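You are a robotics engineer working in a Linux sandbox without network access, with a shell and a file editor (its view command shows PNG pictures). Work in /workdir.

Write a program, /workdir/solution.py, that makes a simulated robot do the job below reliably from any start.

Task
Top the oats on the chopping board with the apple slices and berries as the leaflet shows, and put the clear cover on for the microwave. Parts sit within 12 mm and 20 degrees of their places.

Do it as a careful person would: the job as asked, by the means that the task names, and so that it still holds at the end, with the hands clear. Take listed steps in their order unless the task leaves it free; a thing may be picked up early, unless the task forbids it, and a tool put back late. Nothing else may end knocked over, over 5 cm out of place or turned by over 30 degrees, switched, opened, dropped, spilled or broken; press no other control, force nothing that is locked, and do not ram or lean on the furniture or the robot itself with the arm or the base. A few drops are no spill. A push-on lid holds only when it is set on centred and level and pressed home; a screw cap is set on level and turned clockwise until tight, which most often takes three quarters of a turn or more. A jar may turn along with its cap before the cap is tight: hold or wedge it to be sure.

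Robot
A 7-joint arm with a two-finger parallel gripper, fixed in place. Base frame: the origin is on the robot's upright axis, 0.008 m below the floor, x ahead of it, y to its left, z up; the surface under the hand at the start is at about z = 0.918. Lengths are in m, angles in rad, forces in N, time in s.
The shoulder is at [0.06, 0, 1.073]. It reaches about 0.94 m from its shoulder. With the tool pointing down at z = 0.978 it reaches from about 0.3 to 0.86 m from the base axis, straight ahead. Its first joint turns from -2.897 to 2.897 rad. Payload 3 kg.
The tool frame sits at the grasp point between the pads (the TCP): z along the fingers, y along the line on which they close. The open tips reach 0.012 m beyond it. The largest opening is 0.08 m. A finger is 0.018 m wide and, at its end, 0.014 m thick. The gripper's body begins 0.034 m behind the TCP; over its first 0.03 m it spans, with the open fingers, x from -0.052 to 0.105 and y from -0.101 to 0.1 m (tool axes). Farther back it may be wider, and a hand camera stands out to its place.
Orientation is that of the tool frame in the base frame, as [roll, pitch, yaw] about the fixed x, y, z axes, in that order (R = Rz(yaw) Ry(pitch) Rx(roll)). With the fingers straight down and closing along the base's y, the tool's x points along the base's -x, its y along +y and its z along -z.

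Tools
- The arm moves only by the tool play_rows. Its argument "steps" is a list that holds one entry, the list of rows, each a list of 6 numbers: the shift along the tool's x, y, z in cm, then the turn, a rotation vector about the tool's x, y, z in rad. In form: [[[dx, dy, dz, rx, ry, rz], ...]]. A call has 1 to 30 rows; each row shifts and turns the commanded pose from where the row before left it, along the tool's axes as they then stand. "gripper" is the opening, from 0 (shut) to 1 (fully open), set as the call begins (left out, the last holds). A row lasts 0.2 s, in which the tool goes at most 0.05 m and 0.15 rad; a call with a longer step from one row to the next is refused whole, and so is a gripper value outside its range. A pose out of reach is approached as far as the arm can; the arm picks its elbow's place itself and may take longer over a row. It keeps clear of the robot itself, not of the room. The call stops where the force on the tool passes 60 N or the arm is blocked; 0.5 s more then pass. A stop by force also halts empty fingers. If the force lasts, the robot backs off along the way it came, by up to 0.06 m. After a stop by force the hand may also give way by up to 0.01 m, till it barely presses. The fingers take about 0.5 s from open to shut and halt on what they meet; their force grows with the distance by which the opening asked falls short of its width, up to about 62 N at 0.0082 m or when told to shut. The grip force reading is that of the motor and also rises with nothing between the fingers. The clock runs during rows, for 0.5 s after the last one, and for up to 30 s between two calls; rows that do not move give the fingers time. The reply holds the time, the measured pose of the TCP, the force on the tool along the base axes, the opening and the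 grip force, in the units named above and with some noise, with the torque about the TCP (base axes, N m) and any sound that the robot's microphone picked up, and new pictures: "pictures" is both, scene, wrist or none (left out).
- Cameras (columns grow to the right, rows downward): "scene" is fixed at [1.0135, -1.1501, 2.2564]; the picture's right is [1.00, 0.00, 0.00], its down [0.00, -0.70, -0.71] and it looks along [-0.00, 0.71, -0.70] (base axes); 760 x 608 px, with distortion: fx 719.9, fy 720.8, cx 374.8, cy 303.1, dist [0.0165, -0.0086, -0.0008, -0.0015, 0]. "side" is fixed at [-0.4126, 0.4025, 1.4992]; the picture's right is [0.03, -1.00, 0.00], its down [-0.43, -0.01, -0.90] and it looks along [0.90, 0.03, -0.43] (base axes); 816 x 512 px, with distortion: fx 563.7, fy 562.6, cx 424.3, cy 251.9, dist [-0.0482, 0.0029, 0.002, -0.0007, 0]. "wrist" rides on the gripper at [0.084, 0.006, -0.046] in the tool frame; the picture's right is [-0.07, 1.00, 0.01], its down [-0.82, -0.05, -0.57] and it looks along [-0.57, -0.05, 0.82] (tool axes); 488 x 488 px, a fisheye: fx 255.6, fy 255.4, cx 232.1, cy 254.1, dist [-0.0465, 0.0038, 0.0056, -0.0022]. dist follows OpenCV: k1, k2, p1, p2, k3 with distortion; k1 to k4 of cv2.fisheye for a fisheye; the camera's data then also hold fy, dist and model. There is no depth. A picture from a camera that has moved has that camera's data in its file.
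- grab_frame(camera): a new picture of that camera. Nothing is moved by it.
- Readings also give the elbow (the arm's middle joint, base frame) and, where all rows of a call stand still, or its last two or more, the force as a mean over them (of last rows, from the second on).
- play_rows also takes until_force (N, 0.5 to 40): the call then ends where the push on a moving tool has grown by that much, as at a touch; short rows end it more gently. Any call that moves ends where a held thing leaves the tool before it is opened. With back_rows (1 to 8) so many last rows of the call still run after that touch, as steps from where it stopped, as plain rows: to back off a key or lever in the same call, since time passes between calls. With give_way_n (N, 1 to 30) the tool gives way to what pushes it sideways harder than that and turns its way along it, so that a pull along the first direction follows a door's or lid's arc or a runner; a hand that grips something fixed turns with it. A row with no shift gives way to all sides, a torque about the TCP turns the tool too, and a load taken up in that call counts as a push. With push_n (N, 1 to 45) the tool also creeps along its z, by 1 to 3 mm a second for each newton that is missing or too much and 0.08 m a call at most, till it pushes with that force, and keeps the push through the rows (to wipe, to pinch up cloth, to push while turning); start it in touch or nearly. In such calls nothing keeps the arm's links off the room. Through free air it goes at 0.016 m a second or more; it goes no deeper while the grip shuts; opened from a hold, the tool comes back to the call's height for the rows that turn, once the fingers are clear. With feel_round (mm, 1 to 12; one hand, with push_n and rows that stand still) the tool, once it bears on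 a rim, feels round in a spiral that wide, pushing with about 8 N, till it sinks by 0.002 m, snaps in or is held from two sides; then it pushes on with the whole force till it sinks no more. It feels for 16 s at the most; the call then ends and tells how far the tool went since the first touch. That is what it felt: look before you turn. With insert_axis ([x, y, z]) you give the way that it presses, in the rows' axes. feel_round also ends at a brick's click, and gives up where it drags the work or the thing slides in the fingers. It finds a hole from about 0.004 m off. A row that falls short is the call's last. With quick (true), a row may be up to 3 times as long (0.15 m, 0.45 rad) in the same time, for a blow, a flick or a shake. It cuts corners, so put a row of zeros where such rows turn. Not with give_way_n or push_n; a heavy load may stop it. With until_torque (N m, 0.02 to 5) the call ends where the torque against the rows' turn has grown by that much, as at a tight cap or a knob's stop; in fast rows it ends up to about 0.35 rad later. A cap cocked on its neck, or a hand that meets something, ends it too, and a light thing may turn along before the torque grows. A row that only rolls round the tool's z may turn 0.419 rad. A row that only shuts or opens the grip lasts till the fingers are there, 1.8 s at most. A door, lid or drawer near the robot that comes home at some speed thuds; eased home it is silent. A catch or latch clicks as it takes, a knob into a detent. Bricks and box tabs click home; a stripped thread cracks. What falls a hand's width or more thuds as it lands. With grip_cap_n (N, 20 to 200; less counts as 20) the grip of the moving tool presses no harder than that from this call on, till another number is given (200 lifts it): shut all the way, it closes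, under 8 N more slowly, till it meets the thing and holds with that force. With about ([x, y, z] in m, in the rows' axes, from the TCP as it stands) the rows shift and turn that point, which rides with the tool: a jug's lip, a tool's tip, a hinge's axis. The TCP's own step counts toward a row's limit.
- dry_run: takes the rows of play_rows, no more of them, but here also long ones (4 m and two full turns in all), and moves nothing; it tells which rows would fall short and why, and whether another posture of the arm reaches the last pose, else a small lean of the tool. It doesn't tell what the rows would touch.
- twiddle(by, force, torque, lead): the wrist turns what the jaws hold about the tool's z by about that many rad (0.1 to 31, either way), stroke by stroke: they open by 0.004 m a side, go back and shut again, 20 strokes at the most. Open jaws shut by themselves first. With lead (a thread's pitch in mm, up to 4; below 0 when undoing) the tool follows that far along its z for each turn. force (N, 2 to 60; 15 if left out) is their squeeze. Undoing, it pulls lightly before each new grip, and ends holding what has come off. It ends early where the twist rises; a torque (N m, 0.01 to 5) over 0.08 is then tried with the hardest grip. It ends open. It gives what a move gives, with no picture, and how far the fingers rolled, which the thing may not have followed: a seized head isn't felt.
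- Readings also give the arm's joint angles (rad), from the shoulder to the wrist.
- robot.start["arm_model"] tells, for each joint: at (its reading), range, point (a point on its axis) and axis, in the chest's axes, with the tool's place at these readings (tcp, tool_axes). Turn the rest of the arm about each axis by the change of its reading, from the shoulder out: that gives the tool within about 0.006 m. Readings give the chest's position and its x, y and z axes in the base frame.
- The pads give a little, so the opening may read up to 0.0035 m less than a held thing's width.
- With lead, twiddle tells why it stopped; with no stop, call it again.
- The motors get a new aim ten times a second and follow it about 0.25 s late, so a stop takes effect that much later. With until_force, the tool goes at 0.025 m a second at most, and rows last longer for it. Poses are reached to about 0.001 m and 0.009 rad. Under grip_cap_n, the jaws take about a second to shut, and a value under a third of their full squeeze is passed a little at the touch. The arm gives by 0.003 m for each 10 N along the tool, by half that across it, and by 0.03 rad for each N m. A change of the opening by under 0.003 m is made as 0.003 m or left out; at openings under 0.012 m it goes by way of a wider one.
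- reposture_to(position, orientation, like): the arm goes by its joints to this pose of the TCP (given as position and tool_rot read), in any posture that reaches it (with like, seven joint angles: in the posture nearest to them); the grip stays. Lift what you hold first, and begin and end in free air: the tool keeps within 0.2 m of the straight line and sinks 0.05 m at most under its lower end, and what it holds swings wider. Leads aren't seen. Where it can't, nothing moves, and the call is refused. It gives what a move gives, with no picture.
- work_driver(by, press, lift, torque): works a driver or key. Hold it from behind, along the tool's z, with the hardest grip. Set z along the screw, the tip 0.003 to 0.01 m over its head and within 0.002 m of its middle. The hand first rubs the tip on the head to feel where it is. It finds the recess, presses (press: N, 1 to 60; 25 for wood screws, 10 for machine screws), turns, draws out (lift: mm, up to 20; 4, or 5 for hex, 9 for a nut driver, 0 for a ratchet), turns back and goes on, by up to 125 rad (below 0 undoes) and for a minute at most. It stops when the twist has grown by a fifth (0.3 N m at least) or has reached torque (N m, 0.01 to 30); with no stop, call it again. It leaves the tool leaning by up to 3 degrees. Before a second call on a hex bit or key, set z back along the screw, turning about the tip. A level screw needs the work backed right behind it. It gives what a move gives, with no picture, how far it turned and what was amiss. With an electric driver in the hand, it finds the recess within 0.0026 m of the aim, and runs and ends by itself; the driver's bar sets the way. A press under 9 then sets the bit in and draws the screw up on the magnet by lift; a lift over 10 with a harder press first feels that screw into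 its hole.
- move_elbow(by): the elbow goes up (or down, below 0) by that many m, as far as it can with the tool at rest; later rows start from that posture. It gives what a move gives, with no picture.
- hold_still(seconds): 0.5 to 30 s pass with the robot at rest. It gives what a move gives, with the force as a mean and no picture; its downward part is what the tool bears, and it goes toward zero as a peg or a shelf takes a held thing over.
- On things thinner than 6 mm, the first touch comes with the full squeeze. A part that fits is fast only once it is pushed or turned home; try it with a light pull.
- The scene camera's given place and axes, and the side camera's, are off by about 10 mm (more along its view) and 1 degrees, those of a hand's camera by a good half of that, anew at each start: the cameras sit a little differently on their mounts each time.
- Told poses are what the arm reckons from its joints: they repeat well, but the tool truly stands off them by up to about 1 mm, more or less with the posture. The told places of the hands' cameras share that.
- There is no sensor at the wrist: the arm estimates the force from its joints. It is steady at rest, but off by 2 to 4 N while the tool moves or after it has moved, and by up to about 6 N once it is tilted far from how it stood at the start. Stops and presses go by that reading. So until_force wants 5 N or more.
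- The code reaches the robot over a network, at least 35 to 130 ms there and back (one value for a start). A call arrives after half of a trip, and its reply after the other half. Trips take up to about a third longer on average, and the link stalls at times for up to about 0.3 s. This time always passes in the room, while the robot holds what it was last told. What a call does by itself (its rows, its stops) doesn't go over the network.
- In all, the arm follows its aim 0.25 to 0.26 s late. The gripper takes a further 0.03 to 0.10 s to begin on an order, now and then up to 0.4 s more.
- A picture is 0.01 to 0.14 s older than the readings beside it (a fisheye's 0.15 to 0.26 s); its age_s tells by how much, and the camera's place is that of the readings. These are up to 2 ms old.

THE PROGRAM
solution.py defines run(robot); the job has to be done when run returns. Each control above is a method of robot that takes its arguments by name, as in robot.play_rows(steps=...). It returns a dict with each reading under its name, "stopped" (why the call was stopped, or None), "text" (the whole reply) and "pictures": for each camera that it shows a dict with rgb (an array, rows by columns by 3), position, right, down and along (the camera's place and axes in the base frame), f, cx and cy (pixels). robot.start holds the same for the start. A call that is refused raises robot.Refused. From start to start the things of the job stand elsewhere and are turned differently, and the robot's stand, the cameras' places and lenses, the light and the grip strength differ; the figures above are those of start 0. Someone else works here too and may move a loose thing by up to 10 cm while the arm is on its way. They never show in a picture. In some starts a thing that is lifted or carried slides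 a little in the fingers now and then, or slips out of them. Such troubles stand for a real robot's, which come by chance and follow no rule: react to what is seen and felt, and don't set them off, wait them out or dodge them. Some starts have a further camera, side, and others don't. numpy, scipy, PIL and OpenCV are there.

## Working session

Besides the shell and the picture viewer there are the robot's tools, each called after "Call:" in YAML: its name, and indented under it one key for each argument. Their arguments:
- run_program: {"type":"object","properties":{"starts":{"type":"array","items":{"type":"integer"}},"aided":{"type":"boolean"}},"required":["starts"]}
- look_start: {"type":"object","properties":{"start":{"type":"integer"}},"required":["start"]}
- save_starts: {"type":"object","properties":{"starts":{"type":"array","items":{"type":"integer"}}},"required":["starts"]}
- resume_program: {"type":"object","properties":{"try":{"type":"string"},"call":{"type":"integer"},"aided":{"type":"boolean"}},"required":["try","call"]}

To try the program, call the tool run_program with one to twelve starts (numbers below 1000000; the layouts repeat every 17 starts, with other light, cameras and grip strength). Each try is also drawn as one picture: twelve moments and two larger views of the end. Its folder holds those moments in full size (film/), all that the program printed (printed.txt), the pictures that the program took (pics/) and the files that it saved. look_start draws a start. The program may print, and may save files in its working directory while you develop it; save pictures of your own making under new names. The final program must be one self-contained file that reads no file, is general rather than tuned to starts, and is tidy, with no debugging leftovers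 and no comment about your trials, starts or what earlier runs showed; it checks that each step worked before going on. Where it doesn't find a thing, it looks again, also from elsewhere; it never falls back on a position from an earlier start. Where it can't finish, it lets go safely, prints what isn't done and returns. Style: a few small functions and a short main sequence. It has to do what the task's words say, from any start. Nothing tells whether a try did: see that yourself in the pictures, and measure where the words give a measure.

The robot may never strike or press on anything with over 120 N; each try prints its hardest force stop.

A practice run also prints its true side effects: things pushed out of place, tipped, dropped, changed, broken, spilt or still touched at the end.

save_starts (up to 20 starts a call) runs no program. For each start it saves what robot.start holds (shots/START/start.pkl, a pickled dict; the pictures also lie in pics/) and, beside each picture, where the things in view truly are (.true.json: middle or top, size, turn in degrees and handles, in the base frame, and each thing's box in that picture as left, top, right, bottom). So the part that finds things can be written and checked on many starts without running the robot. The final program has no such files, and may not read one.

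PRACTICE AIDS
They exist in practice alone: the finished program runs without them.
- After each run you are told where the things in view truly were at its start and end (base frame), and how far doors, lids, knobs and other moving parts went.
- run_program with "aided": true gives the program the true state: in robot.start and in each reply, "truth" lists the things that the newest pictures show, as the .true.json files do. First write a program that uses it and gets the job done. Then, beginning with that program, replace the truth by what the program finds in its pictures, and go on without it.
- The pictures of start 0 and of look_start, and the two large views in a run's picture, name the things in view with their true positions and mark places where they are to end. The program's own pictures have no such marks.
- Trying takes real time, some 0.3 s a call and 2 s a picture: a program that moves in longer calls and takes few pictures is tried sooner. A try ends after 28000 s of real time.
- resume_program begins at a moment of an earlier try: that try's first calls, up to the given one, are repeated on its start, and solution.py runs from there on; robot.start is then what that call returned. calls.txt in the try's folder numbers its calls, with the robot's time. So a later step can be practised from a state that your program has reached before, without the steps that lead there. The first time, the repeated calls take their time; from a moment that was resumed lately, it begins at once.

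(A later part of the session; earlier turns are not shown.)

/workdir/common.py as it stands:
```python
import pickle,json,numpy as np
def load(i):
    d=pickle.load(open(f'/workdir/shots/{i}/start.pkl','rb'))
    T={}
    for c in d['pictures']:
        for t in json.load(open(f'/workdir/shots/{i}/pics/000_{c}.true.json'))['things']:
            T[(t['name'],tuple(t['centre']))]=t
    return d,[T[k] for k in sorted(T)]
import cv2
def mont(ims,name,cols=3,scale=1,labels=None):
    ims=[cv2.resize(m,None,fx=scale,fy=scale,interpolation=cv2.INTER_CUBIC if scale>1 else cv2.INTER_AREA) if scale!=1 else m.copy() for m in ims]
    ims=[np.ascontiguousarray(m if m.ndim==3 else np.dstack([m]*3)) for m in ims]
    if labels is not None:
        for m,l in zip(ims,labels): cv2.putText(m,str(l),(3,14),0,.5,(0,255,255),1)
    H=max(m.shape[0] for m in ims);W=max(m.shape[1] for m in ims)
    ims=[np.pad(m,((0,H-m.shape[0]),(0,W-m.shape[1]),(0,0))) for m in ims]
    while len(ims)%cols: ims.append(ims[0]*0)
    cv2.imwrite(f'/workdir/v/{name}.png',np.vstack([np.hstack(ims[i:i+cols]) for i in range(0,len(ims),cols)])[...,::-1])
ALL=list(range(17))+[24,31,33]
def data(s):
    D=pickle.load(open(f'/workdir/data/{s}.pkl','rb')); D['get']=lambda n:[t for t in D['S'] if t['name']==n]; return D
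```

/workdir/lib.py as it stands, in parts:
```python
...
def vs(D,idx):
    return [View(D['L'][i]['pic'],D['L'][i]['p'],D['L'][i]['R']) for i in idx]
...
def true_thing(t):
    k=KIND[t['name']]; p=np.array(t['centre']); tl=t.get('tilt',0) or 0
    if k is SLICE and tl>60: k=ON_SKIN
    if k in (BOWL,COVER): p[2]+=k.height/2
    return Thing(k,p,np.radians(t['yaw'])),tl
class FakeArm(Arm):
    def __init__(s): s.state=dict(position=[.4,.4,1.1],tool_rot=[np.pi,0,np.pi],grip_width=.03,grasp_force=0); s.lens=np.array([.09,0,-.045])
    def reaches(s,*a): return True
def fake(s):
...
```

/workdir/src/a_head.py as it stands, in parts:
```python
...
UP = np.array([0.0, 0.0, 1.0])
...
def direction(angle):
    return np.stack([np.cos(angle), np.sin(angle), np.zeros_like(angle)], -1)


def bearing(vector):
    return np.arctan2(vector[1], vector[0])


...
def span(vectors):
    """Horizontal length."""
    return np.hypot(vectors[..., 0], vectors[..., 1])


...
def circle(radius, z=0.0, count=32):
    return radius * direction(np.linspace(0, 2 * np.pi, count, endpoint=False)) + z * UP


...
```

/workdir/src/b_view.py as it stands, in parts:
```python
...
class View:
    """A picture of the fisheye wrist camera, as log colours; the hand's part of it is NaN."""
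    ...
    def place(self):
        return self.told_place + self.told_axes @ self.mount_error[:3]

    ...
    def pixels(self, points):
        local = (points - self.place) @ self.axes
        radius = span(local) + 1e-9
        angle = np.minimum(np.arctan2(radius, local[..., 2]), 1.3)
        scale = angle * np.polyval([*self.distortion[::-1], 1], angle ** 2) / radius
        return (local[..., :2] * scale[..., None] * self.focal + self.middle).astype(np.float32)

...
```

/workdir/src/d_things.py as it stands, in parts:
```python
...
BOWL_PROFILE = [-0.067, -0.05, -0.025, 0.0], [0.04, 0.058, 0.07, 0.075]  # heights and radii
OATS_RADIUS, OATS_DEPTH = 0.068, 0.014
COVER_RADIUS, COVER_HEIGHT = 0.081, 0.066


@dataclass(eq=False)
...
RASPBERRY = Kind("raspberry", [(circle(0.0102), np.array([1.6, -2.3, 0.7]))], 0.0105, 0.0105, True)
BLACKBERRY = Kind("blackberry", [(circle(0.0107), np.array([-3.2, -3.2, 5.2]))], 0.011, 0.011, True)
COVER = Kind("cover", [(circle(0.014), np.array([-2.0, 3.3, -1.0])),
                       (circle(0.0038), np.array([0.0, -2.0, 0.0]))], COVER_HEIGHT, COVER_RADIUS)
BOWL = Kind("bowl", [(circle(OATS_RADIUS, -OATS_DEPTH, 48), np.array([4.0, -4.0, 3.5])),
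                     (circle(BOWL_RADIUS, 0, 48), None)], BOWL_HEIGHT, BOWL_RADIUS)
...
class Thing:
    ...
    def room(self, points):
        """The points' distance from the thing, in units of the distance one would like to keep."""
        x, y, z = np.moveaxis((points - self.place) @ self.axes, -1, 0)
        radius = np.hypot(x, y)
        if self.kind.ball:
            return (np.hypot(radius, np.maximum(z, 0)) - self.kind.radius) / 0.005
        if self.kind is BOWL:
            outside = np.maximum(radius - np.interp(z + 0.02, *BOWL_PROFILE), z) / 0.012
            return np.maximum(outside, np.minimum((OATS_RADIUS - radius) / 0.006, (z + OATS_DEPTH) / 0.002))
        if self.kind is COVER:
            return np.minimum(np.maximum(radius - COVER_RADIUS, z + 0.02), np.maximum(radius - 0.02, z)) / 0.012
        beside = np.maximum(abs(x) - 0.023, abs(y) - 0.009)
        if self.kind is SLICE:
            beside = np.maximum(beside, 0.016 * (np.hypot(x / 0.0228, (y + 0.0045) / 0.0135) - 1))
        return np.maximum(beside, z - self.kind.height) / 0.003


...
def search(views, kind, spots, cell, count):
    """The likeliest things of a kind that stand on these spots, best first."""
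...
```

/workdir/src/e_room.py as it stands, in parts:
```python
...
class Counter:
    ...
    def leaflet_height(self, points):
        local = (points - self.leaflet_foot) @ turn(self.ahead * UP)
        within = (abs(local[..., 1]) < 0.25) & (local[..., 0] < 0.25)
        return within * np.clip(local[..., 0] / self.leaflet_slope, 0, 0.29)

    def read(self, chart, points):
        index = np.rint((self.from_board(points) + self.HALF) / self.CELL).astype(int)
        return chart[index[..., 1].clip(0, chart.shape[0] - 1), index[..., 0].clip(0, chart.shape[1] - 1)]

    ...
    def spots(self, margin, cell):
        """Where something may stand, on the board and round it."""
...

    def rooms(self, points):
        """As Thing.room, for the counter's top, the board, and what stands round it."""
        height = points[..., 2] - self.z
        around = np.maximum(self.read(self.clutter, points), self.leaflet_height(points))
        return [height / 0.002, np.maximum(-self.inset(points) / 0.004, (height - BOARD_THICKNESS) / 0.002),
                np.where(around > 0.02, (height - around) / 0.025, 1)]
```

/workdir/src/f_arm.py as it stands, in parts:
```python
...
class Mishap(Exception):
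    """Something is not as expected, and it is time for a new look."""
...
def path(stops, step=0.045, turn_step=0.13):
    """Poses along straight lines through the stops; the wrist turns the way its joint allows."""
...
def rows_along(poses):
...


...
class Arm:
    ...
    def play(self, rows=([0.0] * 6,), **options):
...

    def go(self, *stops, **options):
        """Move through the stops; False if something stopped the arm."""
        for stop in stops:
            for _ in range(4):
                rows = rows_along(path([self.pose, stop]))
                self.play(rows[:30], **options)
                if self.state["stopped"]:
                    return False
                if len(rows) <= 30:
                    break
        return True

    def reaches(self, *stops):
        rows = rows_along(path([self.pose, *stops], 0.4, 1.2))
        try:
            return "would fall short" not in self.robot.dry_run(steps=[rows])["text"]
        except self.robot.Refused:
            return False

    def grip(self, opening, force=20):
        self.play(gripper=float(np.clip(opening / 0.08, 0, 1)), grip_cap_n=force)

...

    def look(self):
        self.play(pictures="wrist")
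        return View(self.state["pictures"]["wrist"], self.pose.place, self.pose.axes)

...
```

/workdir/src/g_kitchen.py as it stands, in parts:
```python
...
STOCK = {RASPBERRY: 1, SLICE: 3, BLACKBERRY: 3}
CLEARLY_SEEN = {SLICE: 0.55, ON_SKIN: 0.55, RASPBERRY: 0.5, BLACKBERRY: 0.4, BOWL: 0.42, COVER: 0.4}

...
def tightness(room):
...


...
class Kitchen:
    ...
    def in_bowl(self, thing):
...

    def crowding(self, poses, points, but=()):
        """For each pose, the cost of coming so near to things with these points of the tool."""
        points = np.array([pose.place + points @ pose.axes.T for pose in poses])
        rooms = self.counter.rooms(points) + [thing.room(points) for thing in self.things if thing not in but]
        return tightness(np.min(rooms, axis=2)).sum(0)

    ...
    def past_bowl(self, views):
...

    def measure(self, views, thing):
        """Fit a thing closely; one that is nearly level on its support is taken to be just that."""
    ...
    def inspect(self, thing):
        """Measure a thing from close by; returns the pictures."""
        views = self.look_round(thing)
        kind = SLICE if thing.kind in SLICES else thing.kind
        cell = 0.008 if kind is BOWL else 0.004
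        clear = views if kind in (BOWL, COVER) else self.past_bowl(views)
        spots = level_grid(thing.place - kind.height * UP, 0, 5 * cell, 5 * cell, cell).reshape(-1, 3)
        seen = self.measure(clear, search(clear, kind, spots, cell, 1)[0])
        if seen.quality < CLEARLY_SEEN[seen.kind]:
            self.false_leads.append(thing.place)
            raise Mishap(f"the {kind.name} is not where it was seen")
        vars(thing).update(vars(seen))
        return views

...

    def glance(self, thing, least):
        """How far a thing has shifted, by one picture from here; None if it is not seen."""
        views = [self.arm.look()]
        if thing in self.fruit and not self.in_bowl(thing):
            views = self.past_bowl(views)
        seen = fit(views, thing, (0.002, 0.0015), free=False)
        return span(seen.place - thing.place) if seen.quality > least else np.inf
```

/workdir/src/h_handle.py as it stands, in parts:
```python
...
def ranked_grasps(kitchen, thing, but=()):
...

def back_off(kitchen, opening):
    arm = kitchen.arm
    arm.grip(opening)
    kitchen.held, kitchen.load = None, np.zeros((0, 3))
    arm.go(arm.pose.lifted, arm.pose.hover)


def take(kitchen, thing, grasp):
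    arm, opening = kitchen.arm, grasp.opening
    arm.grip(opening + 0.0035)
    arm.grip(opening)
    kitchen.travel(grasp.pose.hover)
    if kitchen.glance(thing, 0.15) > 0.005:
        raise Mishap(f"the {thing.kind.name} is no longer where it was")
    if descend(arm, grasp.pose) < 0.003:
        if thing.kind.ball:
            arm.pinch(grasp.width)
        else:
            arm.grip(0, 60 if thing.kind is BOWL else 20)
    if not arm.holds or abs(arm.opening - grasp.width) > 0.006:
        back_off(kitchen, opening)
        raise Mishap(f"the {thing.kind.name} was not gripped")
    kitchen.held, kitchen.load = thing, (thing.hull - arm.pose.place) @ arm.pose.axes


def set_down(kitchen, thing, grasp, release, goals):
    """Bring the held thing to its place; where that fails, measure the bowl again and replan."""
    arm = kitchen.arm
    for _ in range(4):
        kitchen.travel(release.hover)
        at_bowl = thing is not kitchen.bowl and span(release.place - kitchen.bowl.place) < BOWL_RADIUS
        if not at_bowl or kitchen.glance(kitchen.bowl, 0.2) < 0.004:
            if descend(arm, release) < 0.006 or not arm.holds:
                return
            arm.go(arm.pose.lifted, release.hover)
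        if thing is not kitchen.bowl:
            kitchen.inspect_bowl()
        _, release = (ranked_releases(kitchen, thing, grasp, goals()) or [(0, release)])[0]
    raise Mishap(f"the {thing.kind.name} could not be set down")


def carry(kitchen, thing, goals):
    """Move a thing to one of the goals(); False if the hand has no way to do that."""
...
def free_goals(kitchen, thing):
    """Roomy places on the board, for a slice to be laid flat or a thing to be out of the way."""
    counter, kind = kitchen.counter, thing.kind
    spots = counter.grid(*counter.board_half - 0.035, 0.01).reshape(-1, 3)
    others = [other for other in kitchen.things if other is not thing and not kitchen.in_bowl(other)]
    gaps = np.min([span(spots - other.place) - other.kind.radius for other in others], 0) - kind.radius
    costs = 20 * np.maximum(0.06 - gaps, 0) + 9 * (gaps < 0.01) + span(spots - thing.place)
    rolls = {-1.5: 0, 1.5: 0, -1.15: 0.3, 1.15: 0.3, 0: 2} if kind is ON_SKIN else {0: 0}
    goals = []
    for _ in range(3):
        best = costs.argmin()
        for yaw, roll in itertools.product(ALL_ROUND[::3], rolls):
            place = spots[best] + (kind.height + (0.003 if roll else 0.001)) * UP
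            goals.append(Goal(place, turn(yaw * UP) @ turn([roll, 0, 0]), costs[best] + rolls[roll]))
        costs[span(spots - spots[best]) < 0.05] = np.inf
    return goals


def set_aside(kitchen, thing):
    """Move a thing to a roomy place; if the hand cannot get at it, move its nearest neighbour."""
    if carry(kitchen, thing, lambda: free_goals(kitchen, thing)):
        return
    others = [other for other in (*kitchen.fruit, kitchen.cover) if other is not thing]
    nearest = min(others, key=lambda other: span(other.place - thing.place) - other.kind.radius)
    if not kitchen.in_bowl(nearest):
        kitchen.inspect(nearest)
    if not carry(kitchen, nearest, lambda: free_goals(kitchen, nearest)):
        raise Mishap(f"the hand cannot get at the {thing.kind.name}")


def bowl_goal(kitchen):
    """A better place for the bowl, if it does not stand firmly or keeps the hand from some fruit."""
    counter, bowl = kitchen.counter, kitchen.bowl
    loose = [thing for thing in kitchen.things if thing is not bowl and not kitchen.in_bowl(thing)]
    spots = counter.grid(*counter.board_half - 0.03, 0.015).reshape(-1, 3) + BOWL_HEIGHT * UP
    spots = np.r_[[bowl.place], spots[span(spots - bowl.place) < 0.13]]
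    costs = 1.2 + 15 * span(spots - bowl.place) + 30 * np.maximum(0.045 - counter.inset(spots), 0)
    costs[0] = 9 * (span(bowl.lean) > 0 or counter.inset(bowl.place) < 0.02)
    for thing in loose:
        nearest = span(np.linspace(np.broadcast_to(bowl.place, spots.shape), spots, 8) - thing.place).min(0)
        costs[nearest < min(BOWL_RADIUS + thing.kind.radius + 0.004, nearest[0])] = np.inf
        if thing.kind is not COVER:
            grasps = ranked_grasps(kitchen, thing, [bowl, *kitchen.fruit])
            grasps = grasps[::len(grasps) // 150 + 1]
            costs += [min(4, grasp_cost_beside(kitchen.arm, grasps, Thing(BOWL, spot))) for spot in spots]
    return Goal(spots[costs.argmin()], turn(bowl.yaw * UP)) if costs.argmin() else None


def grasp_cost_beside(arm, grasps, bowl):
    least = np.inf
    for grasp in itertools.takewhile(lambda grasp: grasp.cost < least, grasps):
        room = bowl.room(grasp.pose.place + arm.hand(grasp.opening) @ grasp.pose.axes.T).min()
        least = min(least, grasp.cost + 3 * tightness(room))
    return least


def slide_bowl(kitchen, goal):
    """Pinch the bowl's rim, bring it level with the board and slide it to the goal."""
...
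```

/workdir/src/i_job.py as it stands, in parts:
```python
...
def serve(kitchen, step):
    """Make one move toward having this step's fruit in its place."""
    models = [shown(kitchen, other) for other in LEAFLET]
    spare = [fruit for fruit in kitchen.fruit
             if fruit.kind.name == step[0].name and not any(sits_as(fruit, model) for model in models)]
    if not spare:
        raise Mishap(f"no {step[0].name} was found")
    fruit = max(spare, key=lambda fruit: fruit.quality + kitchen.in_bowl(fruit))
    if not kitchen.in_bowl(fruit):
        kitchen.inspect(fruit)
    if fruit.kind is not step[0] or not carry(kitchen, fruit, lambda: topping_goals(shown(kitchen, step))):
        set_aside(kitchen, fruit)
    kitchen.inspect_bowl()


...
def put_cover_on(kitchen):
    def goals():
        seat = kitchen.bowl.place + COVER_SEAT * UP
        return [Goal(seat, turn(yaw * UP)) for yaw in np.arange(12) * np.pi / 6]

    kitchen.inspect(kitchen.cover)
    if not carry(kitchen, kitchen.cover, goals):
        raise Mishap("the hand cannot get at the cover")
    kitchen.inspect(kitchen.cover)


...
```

Call:
run_program:
  starts: [1,13]
  aided: true

```text
start 1: the program ran to its end; ended at 545 s after 353 calls; force stops 0; side effects: none; picture: runs/014_start1/film.png
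truly, at the start (base frame, m): oat bowl middle [0.54, 0.387, 0.95], turned -39.0 degrees; apple slice middle [0.64, 0.166, 0.924], turned -111.0 degrees; blackberry middle [0.775, 0.331, 0.927], turned -97.0 degrees; apple slice middle [0.507, 0.271, 0.924], turned -127.0 degrees; blackberry middle [0.678, 0.141, 0.912], turned -129.0 degrees; apple slice middle [0.625, 0.316, 0.924], turned 115.0 degrees; blackberry middle [0.755, 0.287, 0.927], turned -112.0 degrees; raspberry middle [0.437, 0.31, 0.927], turned 46.0 degrees; microwave cover middle [0.419, 0.505, 0.949], turned 52.0 degrees; chopping board middle [0.524, 0.4, 0.909], turned -39.0 degrees
truly, at the end (base frame, m): oat bowl middle [0.54, 0.387, 0.95], turned -39.0 degrees; apple slice middle [0.496, 0.393, 0.977], turned 170.0 degrees; blackberry middle [0.525, 0.427, 0.98], turned -32.0 degrees; apple slice middle [0.566, 0.418, 0.977], turned 51.0 degrees; blackberry middle [0.582, 0.38, 0.98], turned -79.0 degrees; apple slice middle [0.555, 0.348, 0.977], turned -70.0 degrees; blackberry middle [0.512, 0.353, 0.98], turned -122.0 degrees; raspberry middle [0.54, 0.387, 0.98], turned -32.0 degrees; microwave cover middle [0.54, 0.387, 1.007], turned 21.0 degrees; chopping board middle [0.524, 0.4, 0.909], turned -39.0 degrees; leaflet middle [0.557, 0.712, 1.033], turned -40.0 degrees; apple middle [0.224, 0.554, 0.934], turned -82.0 degrees; spoon middle [0.811, 0.491, 0.909], turned -108.0 degrees
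truly, parts that move: kitchen scale tare button slides from 0 (shut) to 2 (open) mm: -0 at the start, -0 to -0 on the way, -0 at the end
Looking again: the apple slice was not gripped. / The oats are topped and covered.

start 13: the program ran to its end; ended at 584 s after 370 calls; force stops 0; side effects: none; picture: runs/014_start13/film.png
truly, at the start (base frame, m): oat bowl middle [0.454, 0.306, 0.946], turned 39.0 degrees; apple slice middle [0.548, 0.451, 0.925], turned 51.0 degrees; blackberry middle [0.586, 0.257, 0.929], turned -6.0 degrees; apple slice middle [0.612, 0.521, 0.925], turned -71.0 degrees; blackberry middle [0.682, 0.249, 0.929], turned -136.0 degrees; apple slice middle [0.771, 0.275, 0.925], turned 50.0 degrees; blackberry middle [0.636, 0.186, 0.929], turned -150.0 degrees; raspberry middle [0.618, 0.399, 0.928], turned 2.0 degrees; microwave cover middle [0.372, 0.506, 0.95], turned 19.0 degrees
truly, at the end (base frame, m): oat bowl middle [0.494, 0.338, 0.951], turned 40.0 degrees; apple slice middle [0.501, 0.297, 0.978], turned -81.0 degrees; blackberry middle [0.459, 0.309, 0.982], turned 77.0 degrees; apple slice middle [0.456, 0.352, 0.978], turned 158.0 degrees; blackberry middle [0.488, 0.382, 0.982], turned -113.0 degrees; apple slice middle [0.526, 0.363, 0.978], turned 39.0 degrees; blackberry middle [0.534, 0.321, 0.982], turned -65.0 degrees; raspberry middle [0.497, 0.34, 0.981], turned 2.0 degrees; microwave cover middle [0.494, 0.336, 1.008], turned -11.0 degrees; chopping board middle [0.546, 0.421, 0.911], turned -52.0 degrees; apple middle [0.287, 0.636, 0.937], turned -139.0 degrees; leaflet middle [0.667, 0.697, 1.043], turned -51.0 degrees; spoon middle [0.833, 0.448, 0.912], turned -136.0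 degrees
truly, parts that move: kitchen scale tare button slides from 0 (shut) to 2 (open) mm: -0 at the start, -0 to -0 on the way, -0 at the end
Looking again: the bowl is no longer where it was. / The oats are topped and covered.
```

```bash
cd /workdir && cp -r src src_v1; grep -v '^   [abcr]' runs/014_start13/log.txt | head -24 | cut -c1-260; echo ======; grep -v '^   [abcr]\|^$\|^  m' runs/014_start1/log.txt | cut -c1-330; tail -11 runs/014_start1/log.txt | grep '^  m'; grep -B9 'm.* cover' runs/014_start1/log.txt | head -9
```

```text
  m17 bowl [0.4456 0.2978 0.9783] y0 l17 q0.75 err[-1.1 -1.8  0.2] tilt14
SURVEY 34 0.9037 39 

PLAN 35 t 66.3 bowl [0.3955 0.2475 0.959 ] h-45 p1 r28 w99 wd0.004 sl0.018 c0.08 -> [0.4347 0.2965 0.9867] h-45 p-0 r11 w97
  g25.5>25.8@0.0  g22.0>21.8@0.1
  glance18 7.3 bowl [0.4457 0.2905 0.9783] y0 l17 q0.57 err[-1.  -9.1  0.2] tilt14 grip 0.0218 0.1
Looking again: the bowl is no longer where it was.

  m32 bowl [0.4477 0.3007 0.9784] y0 l13 q0.74 err[-0.  -0.9 -0.3] tilt14
SURVEY 69 0.9037 39 

PLAN 70 t 136.7 bowl [0.3853 0.2648 0.9636] h-60 p-1 r25 w81 wd0.004 sl0.018 c0.53 -> [0.4323 0.2999 0.9867] h-60 p-0 r11 w81
  g25.5>25.8@0.0  g22.0>21.8@0.0
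  glance33 1.8 bowl [0.4488 0.3021 0.9784] y0 l13 q0.69 err[ 1.   0.6 -0.3] tilt14 grip 0.0218 0.0
  down [-0.1 -0.5 -0.3] [0.1, 0.7, 0.4]  g0.0>4.1@43.2  g22.0>22.1@0.1
  m36 bowl [0.494  0.3373 0.9847] y0 l0 q0.80 err[ 0.  -0.7  0.2] tilt0
  m39 apple [0.7716 0.2741 0.9257] y50 l0 q0.95 err[ 0.6 -0.9  0.7] tilt0
PLAN 96 t 185.4 apple slice [0.7716 0.2741 0.9327] h-130 p-0 r-0 w29 wd0.018 sl0.013 c0.04 -> [0.526  0.363  0.9867] h-141 p-0 r0 w1
  g34.5>34.0@0.1  g31.0>30.9@0.1
  glance40 2.1 apple [0.7699 0.2728 0.9257] y49 l0 q0.96 err[-1.1 -2.2  0.7] tilt0 grip 0.0309 0.1
  down [-0.5 -0.1 -0.5] [1.2, 0.6, -0.6]  g0.0>17.7@20.5
  glance41 1.8 bowl [0.4927 0.336  0.9847] y0 l0 q0.86 err[-1.3 -2.   0.2] tilt0 grip 0.0177 20.5
  down [0.1 0.1 0.5] [0.3, -0.1, -1.3]  g25.0>24.8@0.1
======
SURVEY 34 0.9012 50 
PLAN 43 t 83.9 apple slice [0.5062 0.2709 0.9323] h-128 p-17 r-0 w21 wd0.018 sl0.013 c0.20 -> [0.5662 0.4187 0.9863] h50 p-17 r0 w191
  g34.5>34.0@0.1  g31.0>30.9@0.0
  glance21 1.2 apple [0.5069 0.2719 0.9232] y232 l0 q0.99 err[-0.1  0.9 -0.8] tilt0 grip 0.0309 0.0
  down [-0.5 -0.   0.1] [-0.5, 0.6, -0.7]  g0.0>17.7@16.7
  glance22 2.8 bowl [0.5388 0.3847 0.9822] y0 l0 q0.56 err[-1.2 -2.3 -1.3] tilt0 grip 0.0177 16.3
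  down [ 0.2  0.3 -0.9] [-1.2, 1.6, -0.1]  g25.0>24.8@0.1
PLAN 73 t 131.4 apple slice [0.6401 0.1677 0.9302] h-110 p-0 r0 w54 wd0.018 sl0.013 c0.00 -> [0.4991 0.393  0.9842] h170 p-0 r0 w-51
  g34.5>34.7@0.2  g31.0>30.9@0.0
  glance29 0.4 apple [0.6402 0.1674 0.9232] y250 l0 q0.88 err[ 0.2  1.4 -0.8] tilt0 grip 0.0309 0.0
  down [-0.5  0.2  0.8] [-0.8, 0.6, 1.9]  g0.0>17.7@15.7
  glance30 2.4 bowl [0.5419 0.3857 0.9822] y0 l0 q0.66 err[ 1.9 -1.3 -1.3] tilt0 grip 0.0177 16.8
  down [ 0.  -0.1 -0.1] [-1.9, 0.6, 1.1]  g25.0>24.8@0.1
PLAN 102 t 172.1 apple slice [0.6258 0.3173 0.9331] h115 p34 r0 w-94 wd0.018 sl0.013 c0.27 -> [0.5539 0.3489 0.9871] h-70 p34 r0 w75
  g34.5>34.7@0.2  g31.0>30.9@0.0
  glance37 0.5 apple [0.6253 0.3172 0.9232] y115 l0 q0.92 err[ 0.3  1.2 -0.8] tilt0 grip 0.0309 0.0
  down [-0.3 -0.3 -0.5] [-0.8, 2.0, -1.8]  g0.0>0.0@41.7  g31.0>30.9@0.0Looking again: the apple slice was not gripped.
SURVEY 143 0.9012 50 
PLAN 152 t 261.9 apple slice [0.5413 0.2768 0.9331] h111 p34 r0 w-98 wd0.018 sl0.013 c0.29 -> [0.5541 0.3487 0.9871] h-70 p34 r0 w75
  g34.5>34.0@0.1  g31.0>30.9@0.0
  glance55 0.7 apple [0.541  0.2775 0.9232] y112 l0 q0.97 err[ 0.   0.5 -0.8] tilt0 grip 0.0309 0.1
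  down [-0.2 -0.2 -0.6] [-0.6, 0.1, 0.9]  g0.0>17.7@16.7
  glance56 0.4 bowl [0.5399 0.3868 0.9822] y0 l0 q0.63 err[-0.1 -0.2 -1.3] tilt0 grip 0.0177 16.8
  down [-0.   0.1 -0.3] [0.8, -0.7, 0.1]  g25.0>24.8@0.0
PLAN 185 t 311.9 raspberry [0.44   0.3096 0.9346] h0 p34 r0 w141 wd0.021 sl0.013 c0.47 -> [0.5404 0.3835 0.9886] h-78 p34 r0 w64
  g37.5>37.7@0.0  g34.0>33.7@0.1
  glance63 0.3 raspb [0.4374 0.3097 0.9257] y0 l0 q0.86 err[ 0.4 -0.3 -1.3] tilt0 grip 0.0337 0.0
  down [ 0.3 -0.2 -0.2] [0.0, -1.2, 1.9]  g30.2>29.9@0.1  g26.4>26.9@0.1  g24.0>23.8@0.1  g20.5>20.7@0.0  g23.5>23.8@0.0  g20.0>20.1@1.2
  glance64 0.9 bowl [0.5399 0.3872 0.9822] y0 l0 q0.84 err[-0.1  0.2 -1.3] tilt0 grip 0.0201 0.9
  down [0.3 0.3 0.2] [-0.7, 0.0, 2.2]  g24.0>24.1@0.0
PLAN 221 t 370.0 blackberry [0.775  0.3308 0.9314] h-135 p-9 r0 w20 wd0.022 sl0.013 c0.07 -> [0.5245 0.4277 0.9854] h-70 p-9 r0 w68
  g38.5>38.1@0.1  g35.0>35.0@0.1
  glance71 1.8 black [0.7761 0.3322 0.9262] y0 l0 q0.74 err[ 1.1  1.2 -0.8] tilt0 grip 0.035 0.0
  down [-0.1  0.2 -0.1] [-0.2, 1.5, 0.3]  g31.5>32.0@0.0  g28.5>27.9@0.1  g25.0>25.2@0.0  g21.5>22.1@0.0  g24.5>25.2@0.1  g21.0>22.1@0.1  g24.0>25.2@0.1  g20.5>22.1@0.1  g23.5>22.1@0.0  g20.0>19.7@3.0
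  glance72 2.3 bowl [0.5394 0.3887 0.9822] y0 l0 q0.74 err[-0.6  1.7 -1.3] tilt0 grip 0.0197 3.3
  down [ 0.2 -0.3  0.1] [-1.0, 1.6, 2.1]  g25.0>24.5@0.0
PLAN 259 t 420.5 blackberry [0.7549 0.2881 0.9302] h-120 p-0 r-0 w37 wd0.022 sl0.013 c0.01 -> [0.5117 0.3533 0.9842] h-130 p-0 r-0 w12
  g38.5>38.8@0.0  g35.0>34.7@0.1
  glance79 1.1 black [0.7555 0.289  0.9262] y0 l0 q0.73 err[ 0.5  2.  -0.8] tilt0 grip 0.0347 0.1
  down [ 0.2 -0.3  0. ] [-0.2, -0.6, 1.2]  g31.2>31.6@0.1  g28.1>28.6@0.0  g25.0>24.5@0.0  g21.5>21.8@1.1
  glance80 1.5 bowl [0.5401 0.3886 0.9822] y0 l0 q0.53 err[ 0.1  1.6 -1.3] tilt0 grip 0.0218 1.5
  down [ 0.3 -0.   0.8] [-1.2, 1.2, 0.7]  g25.0>24.8@0.1
PLAN 296 t 471.3 blackberry [0.6786 0.1406 0.9162] h-60 p-0 r0 w107 wd0.022 sl0.013 c0.01 -> [0.5829 0.3796 0.9842] h-10 p-0 r0 w134
  g38.5>38.8@0.2  g35.0>34.7@0.0
  glance87 0.6 black [0.6786 0.1399 0.9122] y0 l0 q0.57 err[ 0.6 -1.1  0.2] tilt90 grip 0.0347 0.0
  down [-0.4 -0.3 -0.4] [-0.6, 2.3, 2.0]  g31.2>30.9@0.1  g27.4>27.9@0.0  g25.0>24.8@0.0  STOP 308 stopped in row 1: the held thing left the tool; the commanded pose is now the measured one [0.6783, 0.1403, 0.9158] [-0.4, 2.1, 1.7] 0.0204 3.7
  g21.5>20.4@3.7
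  glance88 2.7 bowl [0.5368 0.3871 0.9822] y0 l0 q0.62 err[-3.2  0.1 -1.3] tilt0 grip 0.0204 3.8
  down [-0.3  0.6 -0.1] [0.4, 1.8, 2.4]  g25.0>24.5@0.1
PLAN 331 t 513.7 cover [0.4189 0.5053 0.9762] h-75 p-0 r0 w50 wd0.028 sl0.02 c0.00 -> [0.54   0.3871 1.0342] h-105 p-0 r-0 w36
  g51.5>51.3@0.0  g48.0>47.6@0.1
  glance95 0.5 cover [0.4185 0.5056 0.9812] y0 l0 q0.71 err[-0.5  0.6 -0.8] tilt0 grip 0.0476 0.0
  down [-0.7 -0.2 -0.1] [-0.1, 1.9, 2.6]  g0.0>25.8@17.2
  glance96 0.4 bowl [0.5396 0.387  0.9822] y0 l0 q0.41 err[-0.4 -0.  -1.3] tilt0 grip 0.0258 17.5
  down [ 0.2 -0.1  0.1] [-0.5, 1.7, 1.8]  g35.0>35.0@0.0
  m91 black [0.5116 0.3531 0.9792] y0 l0 q0.97 err[-0.4  0.1 -0.8] tilt0
  m91 black [0.5828 0.3801 0.9792] y0 l0 q0.96 err[ 0.8  0.1 -0.8] tilt90
  m91 black [0.5249 0.4276 0.9792] y0 l0 q0.92 err[-0.1  0.6 -0.8] tilt0
  m94 cover [0.4189 0.5053 0.9812] y0 l0 q0.93 err[-0.1  0.3 -0.8] tilt0
  m99 cover [0.5401 0.3865 1.0401] y0 l2 q0.93 err[ 1.4 -0.5  0.1] tilt0The oats are topped and covered.
  down [-0.3  0.6 -0.1] [0.4, 1.8, 2.4]  g25.0>24.5@0.1
  m91 bowl [0.54   0.3871 0.9822] y0 l0 q0.72 err[ 0.   0.1 -1.3] tilt0
  m91 raspb [0.5403 0.3872 0.9787] y0 l0 q0.88 err[ 0.3  0.2 -1.3] tilt0
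  m91 apple [0.5671 0.4194 0.9762] y49 l0 q0.91 err[ 1.1  1.4 -0.8] tilt0
  m91 apple [0.5543 0.348  0.9762] y289 l0 q0.86 err[-0.7 -0.  -0.8] tilt0
  m91 apple [0.4956 0.3934 0.9762] y169 l0 q0.75 err[-0.4  0.4 -0.8] tilt0
  m91 black [0.5116 0.3531 0.9792] y0 l0 q0.97 err[-0.4  0.1 -0.8] tilt0
  m91 black [0.5828 0.3801 0.9792] y0 l0 q0.96 err[ 0.8  0.1 -0.8] tilt90
  m91 black [0.5249 0.4276 0.9792] y0 l0 q0.92 err[-0.1  0.6 -0.8] tilt0
```

```bash
cd /workdir && rm -f v/*.png && python3 - <<'E'
from lib import *
ims=[]
for s in (4,6,12):
    D=data(s); View.mount_error=D['fix']
    for n,prof in (('microwave cover',[(.081,-.066),(.081,-.05),(.07,-.035),(.05,-.025),(.014,-.02),(.014,0)]),('oat bowl',list(zip(*BOWL_PROFILE[::-1])))):
        T=true_thing(D['get'](n)[0])[0]; best=None
        for i,l in enumerate(D['L']):
            c=np.array(l['pic']['position']); d=T.place-c; 
            if d@l['pic']['along']/np.linalg.norm(d)>.78 and (best is None or span(d)/-d[2]>best[0]): best=(span(d)/-d[2],i)
        v=vs(D,[best[1]])[0]; v.image=np.log(v.rgb.astype(np.float32)+8); e=direction(bearing(T.place-v.place)-np.pi/2)
        c=v.pixels(T.place-.03*UP); k=4; M=np.float32([[k,0,200-k*c[0]],[0,k,170-k*c[1]]]); m=cv2.warpAffine(v.rgb,M,(400,340),flags=cv2.INTER_CUBIC)
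        for r,z in prof:
            for p in (v.pixels(T.place+circle(r,z,36))-c)*k+[200,170]: cv2.circle(m,(int(p[0]),int(p[1])),1,(0,0,255),-1)
        ims.append(m)
mont(ims[::2]+ims[1::2],'a',3)
E
```

```text
(no output)
```

View /workdir/v/a.png

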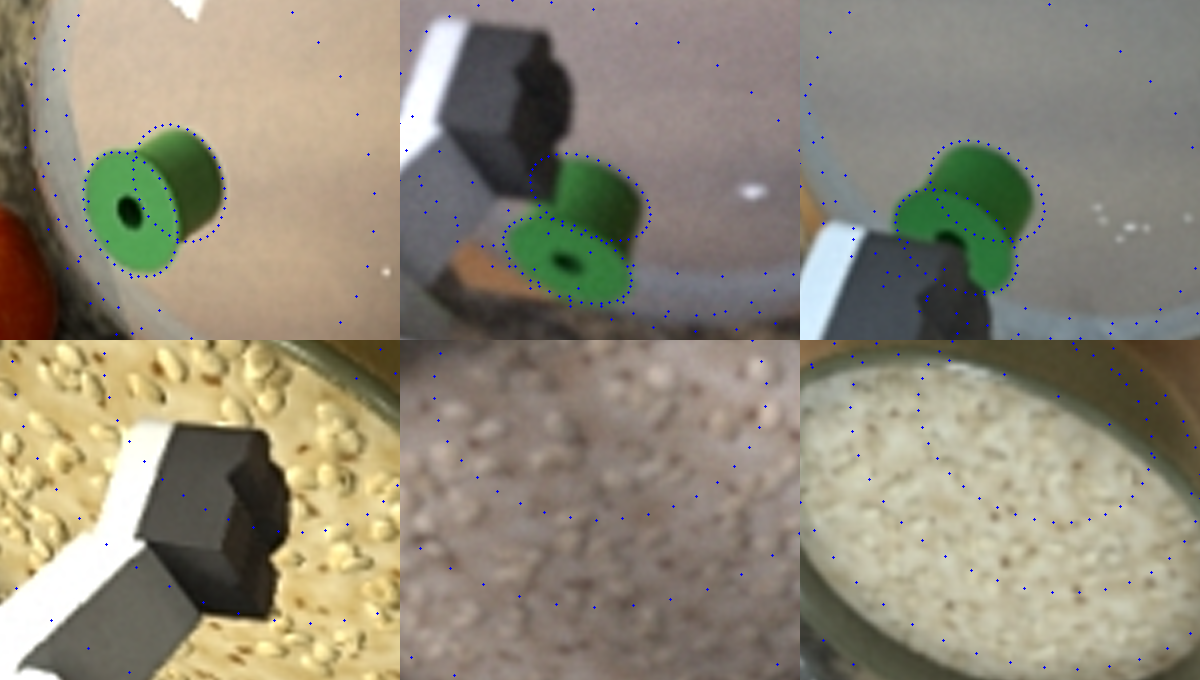

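```bash
cd /workdir && rm -f v/*.png && python3 - <<'E'
from common import *
ims=[]
for i in range(20):
    d,T=load(i)
    for c,p in d['pictures'].items():
        if c=='wrist': continue
        for t in json.load(open(f'/workdir/shots/{i}/pics/000_{c}.true.json'))['things']:
            if t['name']=='microwave cover':
                e=np.array(t['centre'])-p['position']; b=[v for k,v in t.items() if 'box' in k][0]; x,y=int(b[0]+b[2])//2,int(b[1]+b[3])//2; w=int((b[2]-b[0])*.6)
                m=p['rgb'][max(y-w*2//3,0):y+w*2//3,max(x-w,0):x+w]
                if m.size and w>45: ims.append((np.degrees(np.arcsin(-e[2]/np.linalg.norm(e))).round(),cv2.resize(m,(330,220),interpolation=cv2.INTER_CUBIC)))
ims.sort(key=lambda a:a[0]); mont([m for _,m in ims[:4]],'a',4,1,[e for e,_ in ims])
E
```

```text
(no output)
```

View /workdir/v/a.png

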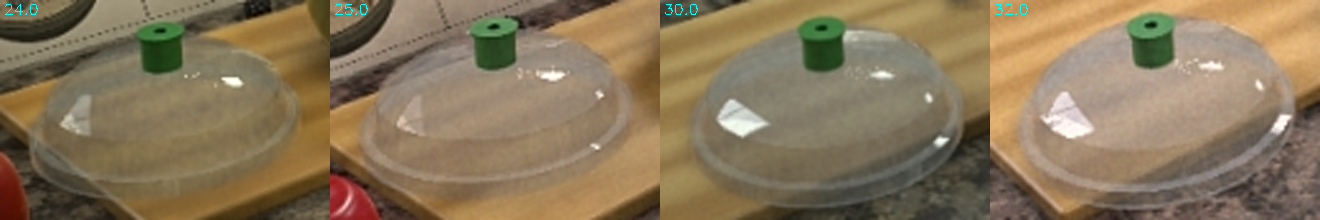

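```bash
cd /workdir && cat > t9.py <<'E'
from lib import *
from multiprocessing import Pool
cv2.setNumThreads(1)
WS=[(-3.2,-3.2,5.2),(-6,-6,10),(-5,-5,7),(-6,-6,11),(-9,-3,10),(-3,-9,10),(-10,-10,17),(-10,-10,19)]
def one(s):
    k,D=fake(s); T=[t for t in k.fruit if t.kind is BLACKBERRY]; SV=k.past_bowl(vs(D,range(14))); R=[]
    sp=k.counter.spots(.2,.005); sp=sp[np.all([span(sp-t.place)>t.kind.radius+.004 for t in k.things if t not in T],0)]
    CV=[]
    for t in T:
        i=min(range(14,len(D['L']),3),key=lambda i:span(D['L'][i]['tag'][1]-t.place)); CV.append(k.past_bowl(vs(D,range(i,i+3))))
    for w in WS:
        BLACKBERRY.outlines[0]=(BLACKBERRY.outlines[0][0],np.array(w,float))
        c=search(SV,BLACKBERRY,sp,.005,7); ok=[min(span(x.place-t.place) for t in T)<.01 for x in c]
        tq=sorted([x.quality for x,o in zip(c,ok) if o]+[0]*(3-sum(ok)))[0]; fq=max(x.quality for x,o in zip(c,ok) if not o)
        q=[];e=[];f=[0]
        for t,V in zip(T,CV):
            m=k.measure(V,t); q.append(m.quality); e.append(span(m.place-t.place)*1000)
            near=sp[(span(sp-t.place)<.08)&np.all([span(sp-u.place)>.02 for u in T],0)]
            f.append(k.measure(V,search(V,BLACKBERRY,near,.005,2)[0]).quality)
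        R.append([tq,fq,tq-fq,min(q),max(e),max(f)])
    return R
with Pool(2) as p: R=np.array(p.map(one,[0,4,6,7,10,11,14,16,31,33]))
for j,w in enumerate(WS): print(w,'survey true min %.2f false max %.2f'%(R[:,j,0].min(),R[:,j,1].max()),'margins',np.sort(R[:,j,2])[:3],'close q',np.sort(R[:,j,3])[:3],'err %.1f false %.2f'%(R[:,j,4].max(),R[:,j,5].max()))
E
export OMP_NUM_THREADS=1 OPENBLAS_NUM_THREADS=1; python3 t9.py
```

```text
(-3.2, -3.2, 5.2) survey true min 0.44 false max 0.52 margins [0.088 0.2   0.208] close q [0.309 0.438 0.54 ] err 3.6 false 0.58
(-6, -6, 10) survey true min 0.56 false max 0.58 margins [0.056 0.209 0.213] close q [0.416 0.576 0.682] err 2.7 false 0.77
(-5, -5, 7) survey true min 0.00 false max 0.72 margins [-0.72  -0.057  0.084] close q [0.195 0.27  0.452] err 3.4 false 0.82
(-6, -6, 11) survey true min 0.56 false max 0.57 margins [0.159 0.181 0.294] close q [0.522 0.704 0.721] err 2.8 false 0.62
(-9, -3, 10) survey true min 0.59 false max 0.60 margins [0.065 0.177 0.192] close q [0.511 0.632 0.686] err 2.8 false 0.75
(-3, -9, 10) survey true min 0.52 false max 0.55 margins [0.021 0.217 0.274] close q [0.313 0.519 0.661] err 2.6 false 0.76
(-10, -10, 17) survey true min 0.64 false max 0.70 margins [-0.003  0.12   0.188] close q [0.484 0.687 0.757] err 2.8 false 0.85
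(-10, -10, 19) survey true min 0.62 false max 0.63 margins [0.126 0.208 0.23 ] close q [0.661 0.76  0.785] err 3.4 false 0.72
```

```bash
cd /workdir && python3 - <<'E'
def edit(f,*pairs):
    s=open(f).read()
    for a,b in pairs:
        assert a in s,(f,a)
        s=s.replace(a,b)
    open(f,'w').write(s)
def between(f,a,b,new):
    s=open(f).read(); i=s.index(a); j=s.index(b,i) if b else len(s); open(f,'w').write(s[:i]+new+s[j:])
import inspect
open('ed.py','w').write('''def edit(f,*pairs):
    s=open(f).read()
    for a,b in pairs:
        assert a in s,(f,a)
        s=s.replace(a,b)
    open(f,'w').write(s)
def between(f,a,b,new):
    s=open(f).read(); i=s.index(a); j=s.index(b,i) if b else len(s); open(f,'w').write(s[:i]+new+s[j:])
''')
edit('src/d_things.py',("[-3.2, -3.2, 5.2]","[-8.5, -5.5, 13.0]"),
("np.maximum(radius - COVER_RADIUS, z + 0.02)","np.maximum(radius - np.interp(z - 0.006, *COVER_PROFILE), z + 0.02)"),
("0.081, 0.066\n","0.081, 0.066\nCOVER_PROFILE = [-0.054, -0.05, -0.038, -0.029, -0.021], [0.082, 0.075, 0.073, 0.06, 0.03]\n"))
between('src/f_arm.py',"    def go(","    def reaches",'''    def go(self, *stops, **options):
        """Move through the stops; False if something stopped the arm."""
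        for stop in stops:
            for _ in range(5):
                rows = rows_along(path([self.pose, stop]))
                self.play(rows[:30], **options)
                why = self.state["stopped"]
                if why and not ("left the tool" in why and self.holds):
                    return False
                if len(rows) <= 30 and not why:
                    break
        return True

''')
between('src/f_arm.py',"    def grip(","    def look(",'''    def grip(self, opening, force=200):
        self.play(gripper=float(np.clip(opening / 0.08, 0, 1)), grip_cap_n=force)

    def pinch(self, width):
        """Take a soft berry: shut by the shortest stroke, each time a little further, till it is just felt."""
        stroke = 0.003
        for opening in width - np.arange(0.0005, 0.004, 0.001):
            self.grip(opening + 2 * stroke + 0.001)
            self.grip(opening + stroke)
            self.grip(self.opening - stroke)
            if self.state["grasp_force"] > 0.9:
                break

''')
edit('src/g_kitchen.py',("BLACKBERRY: 0.4,","BLACKBERRY: 0.5,"),("search(clear, kind, spots, cell, 1)[0]","search(clear, kind, spots, cell, 1 + kind.ball)[0]"),
('''    def glance(self, thing, least):
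        """How far a thing has shifted, by one picture from here; None if it is not seen."""''','''    def glance(self, thing):
        """Whether one picture from here shows the thing still in its place."""'''),
("return span(seen.place - thing.place) if seen.quality > least else np.inf","return seen.quality > 0.2 and span(seen.place - thing.place) < (0.008 if thing.kind is BOWL else 0.005)"))
edit('src/h_handle.py',("    arm.grip(opening + 0.0035)\n",""),("kitchen.glance(thing, 0.15) > 0.005","not kitchen.glance(thing)"),("kitchen.glance(kitchen.bowl, 0.2) < 0.004","kitchen.glance(kitchen.bowl)"),
("        back_off(kitchen, opening)\n","        back_off(kitchen, opening)\n        kitchen.false_leads.append(thing.place)\n"),
("BOWL_RADIUS + thing.kind.radius + 0.004","0.07 + thing.kind.radius"),("3 * tightness","1.5 * tightness"),
('''    gaps = np.min([span(spots - other.place) - other.kind.radius for other in others], 0) - kind.radius
    costs = 20 * np.maximum(0.06 - gaps, 0) + 9 * (gaps < 0.01) + span(spots - thing.place)
''','''    gaps = np.array([counter.leeway(spots)] + [span(spots - other.place) - other.kind.radius for other in others])
    costs = 3 * tightness((gaps - kind.radius + 0.01) / 0.09).sum(0) + span(spots - thing.place)
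'''))
edit('src/e_room.py',("    def rooms(",'''    def leeway(self, points):
        """The level distance from the leaflet and the clutter."""
        free = np.maximum(self.clutter, self.leaflet_height(self.cells)) < 0.01
        return self.read(ndimage.distance_transform_edt(free), points) * self.CELL

    def rooms('''))
between('src/h_handle.py',"def set_aside(","def bowl_goal",'''def set_aside(kitchen, thing):
    return carry(kitchen, thing, lambda: free_goals(kitchen, thing))


''')
edit('src/h_handle.py',("def bowl_goal(kitchen):","def bowl_goal(kitchen, urgent=None):"),("            costs += [min(4, grasp_cost_beside(kitchen.arm, grasps, Thing(BOWL, spot))) for spot in spots]\n","            costs += [min(grasp_cost_beside(kitchen.arm, grasps, Thing(BOWL, spot)), 20 if thing is urgent else 4)\n                      for spot in spots]\n"))
open('src/h_handle.py','a').write('''def clear_way(kitchen, thing):
    """Move the neighbour that keeps the hand from a thing."""
    near = [other for other in kitchen.things if other is not thing and span(other.place - thing.place) < 0.13 + other.kind.radius]
    gains = [min([grasp.cost for grasp in ranked_grasps(kitchen, thing, [other])] + [9 + span(other.place - thing.place) - other.kind.radius])
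             for other in near]
    for other in (near[i] for i in np.argsort(gains)):
        if other is kitchen.bowl:
            goal = bowl_goal(kitchen, thing)
            if goal:
                return slide_bowl(kitchen, goal)
        elif kitchen.in_bowl(other) == kitchen.in_bowl(thing):
            kitchen.inspect(other)
            if set_aside(kitchen, other):
                return None
    raise Mishap(f"the hand cannot get at the {thing.kind.name}")


''')
edit('src/g_kitchen.py',("views if kind in (BOWL, COVER) else self.past_bowl(views)","self.past_bowl(views) if self.beside_bowl(thing) else views"),("if thing in self.fruit and not self.in_bowl(thing):","if self.beside_bowl(thing):"),
("    def crowding(","    def beside_bowl(self, thing):\n        return thing in self.fruit and not self.in_bowl(thing)\n\n    def crowding("))
edit('src/i_job.py',("    fruit = max(spare, key=lambda fruit: fruit.quality + kitchen.in_bowl(fruit))\n","    fruit = min(spare, key=lambda fruit: min([grasp.cost for grasp in ranked_grasps(kitchen, fruit)] + [3]) - fruit.quality - 5 * kitchen.in_bowl(fruit))\n"),
("        set_aside(kitchen, fruit)\n","        if not set_aside(kitchen, fruit):\n            clear_way(kitchen, fruit)\n"),
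('''        raise Mishap("the hand cannot get at the cover")''','''        clear_way(kitchen, kitchen.cover)'''))
E
sh mk.sh
cat > ev.py <<'E'
"""judge aided runs from the last truth in their logs"""
import sys,glob,pickle,numpy as np,re
def judge(T,ahead):
    g=lambda n:[t for t in T if t['name']==n]; b=np.array(g('oat bowl')[0]['centre']); out=[]; ok=True
    for n,r,a,z in [('apple slice',.039,k*120,.0275) for k in range(3)]+[('raspberry',0,0,.03)]+[('blackberry',.044,60+k*120,.0305) for k in range(3)]+[('microwave cover',0,0,.0575)]:
        a+=ahead; p=b+[r*np.cos(np.radians(a)),r*np.sin(np.radians(a)),z]; t=min(g(n) or [dict(centre=b*0,yaw=0)],key=lambda t:np.linalg.norm(t['centre']-p))
        e=np.linalg.norm(t['centre']-p)*1000; y=(t['yaw']-a+180)%360-180 if 'slice' in n else 0; tl=t.get('tilt') or 0
        ok&=e<12 and abs(y)<20 and ('berry' in n or tl<10) and ('cover' not in n or abs(t['centre'][2]-p[2])<.003)
        out.append(f"{n[0]}{e:.0f}"+(f"/{y:.0f}d" if abs(y)>3 else '')+(f"/t{tl}" if tl else ''))
    return ('OK  ' if ok else 'FAIL ')+' '.join(out)
if __name__=='__main__':
  for d in sorted(glob.glob(f'runs/{sys.argv[1]}_*'),key=lambda d:int(re.findall(r'start(\d+)',d)[0])):
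    L=pickle.load(open(d+'/log.pkl','rb'))['L']; txt=open(d+'/log.txt').read()
    ahead=[t['yaw']+90 for l in L for t in l['truth'] or [] if t['name']=='leaflet']
    print(d[9:],judge(L[-1]['truth'],ahead[0]) if ahead else '','| pinch',' '.join(re.findall(r'g(?:1\d|2[012])\.\d>(\d+\.\d@(?:[1-9]\d*\.\d))',txt)),'|',''.join(x[0] for x in re.findall(r'PLAN \d+ t \S+ (\w+)',txt.replace('bowl','Obowl'))),'stops',txt.count('STOP'),'unreach',txt.count('unreach'))
E
python3 ev.py 014
```

```text
1195 solution.py
start1 OK  a2 a6 a3 r0 b1 b1 b2/t90 m1 | pinch 20.1@1.2 19.7@3.0 21.8@1.1 20.4@3.7 | aaaarbbbc stops 1 unreach 0
start13 OK  a2 a2 a3 r4 b1 b2 b2 m2 | pinch 20.1@1.3 21.1@1.1 19.7@4.4 21.1@1.7 | OOaaaaarbbbc stops 1 unreach 0
```

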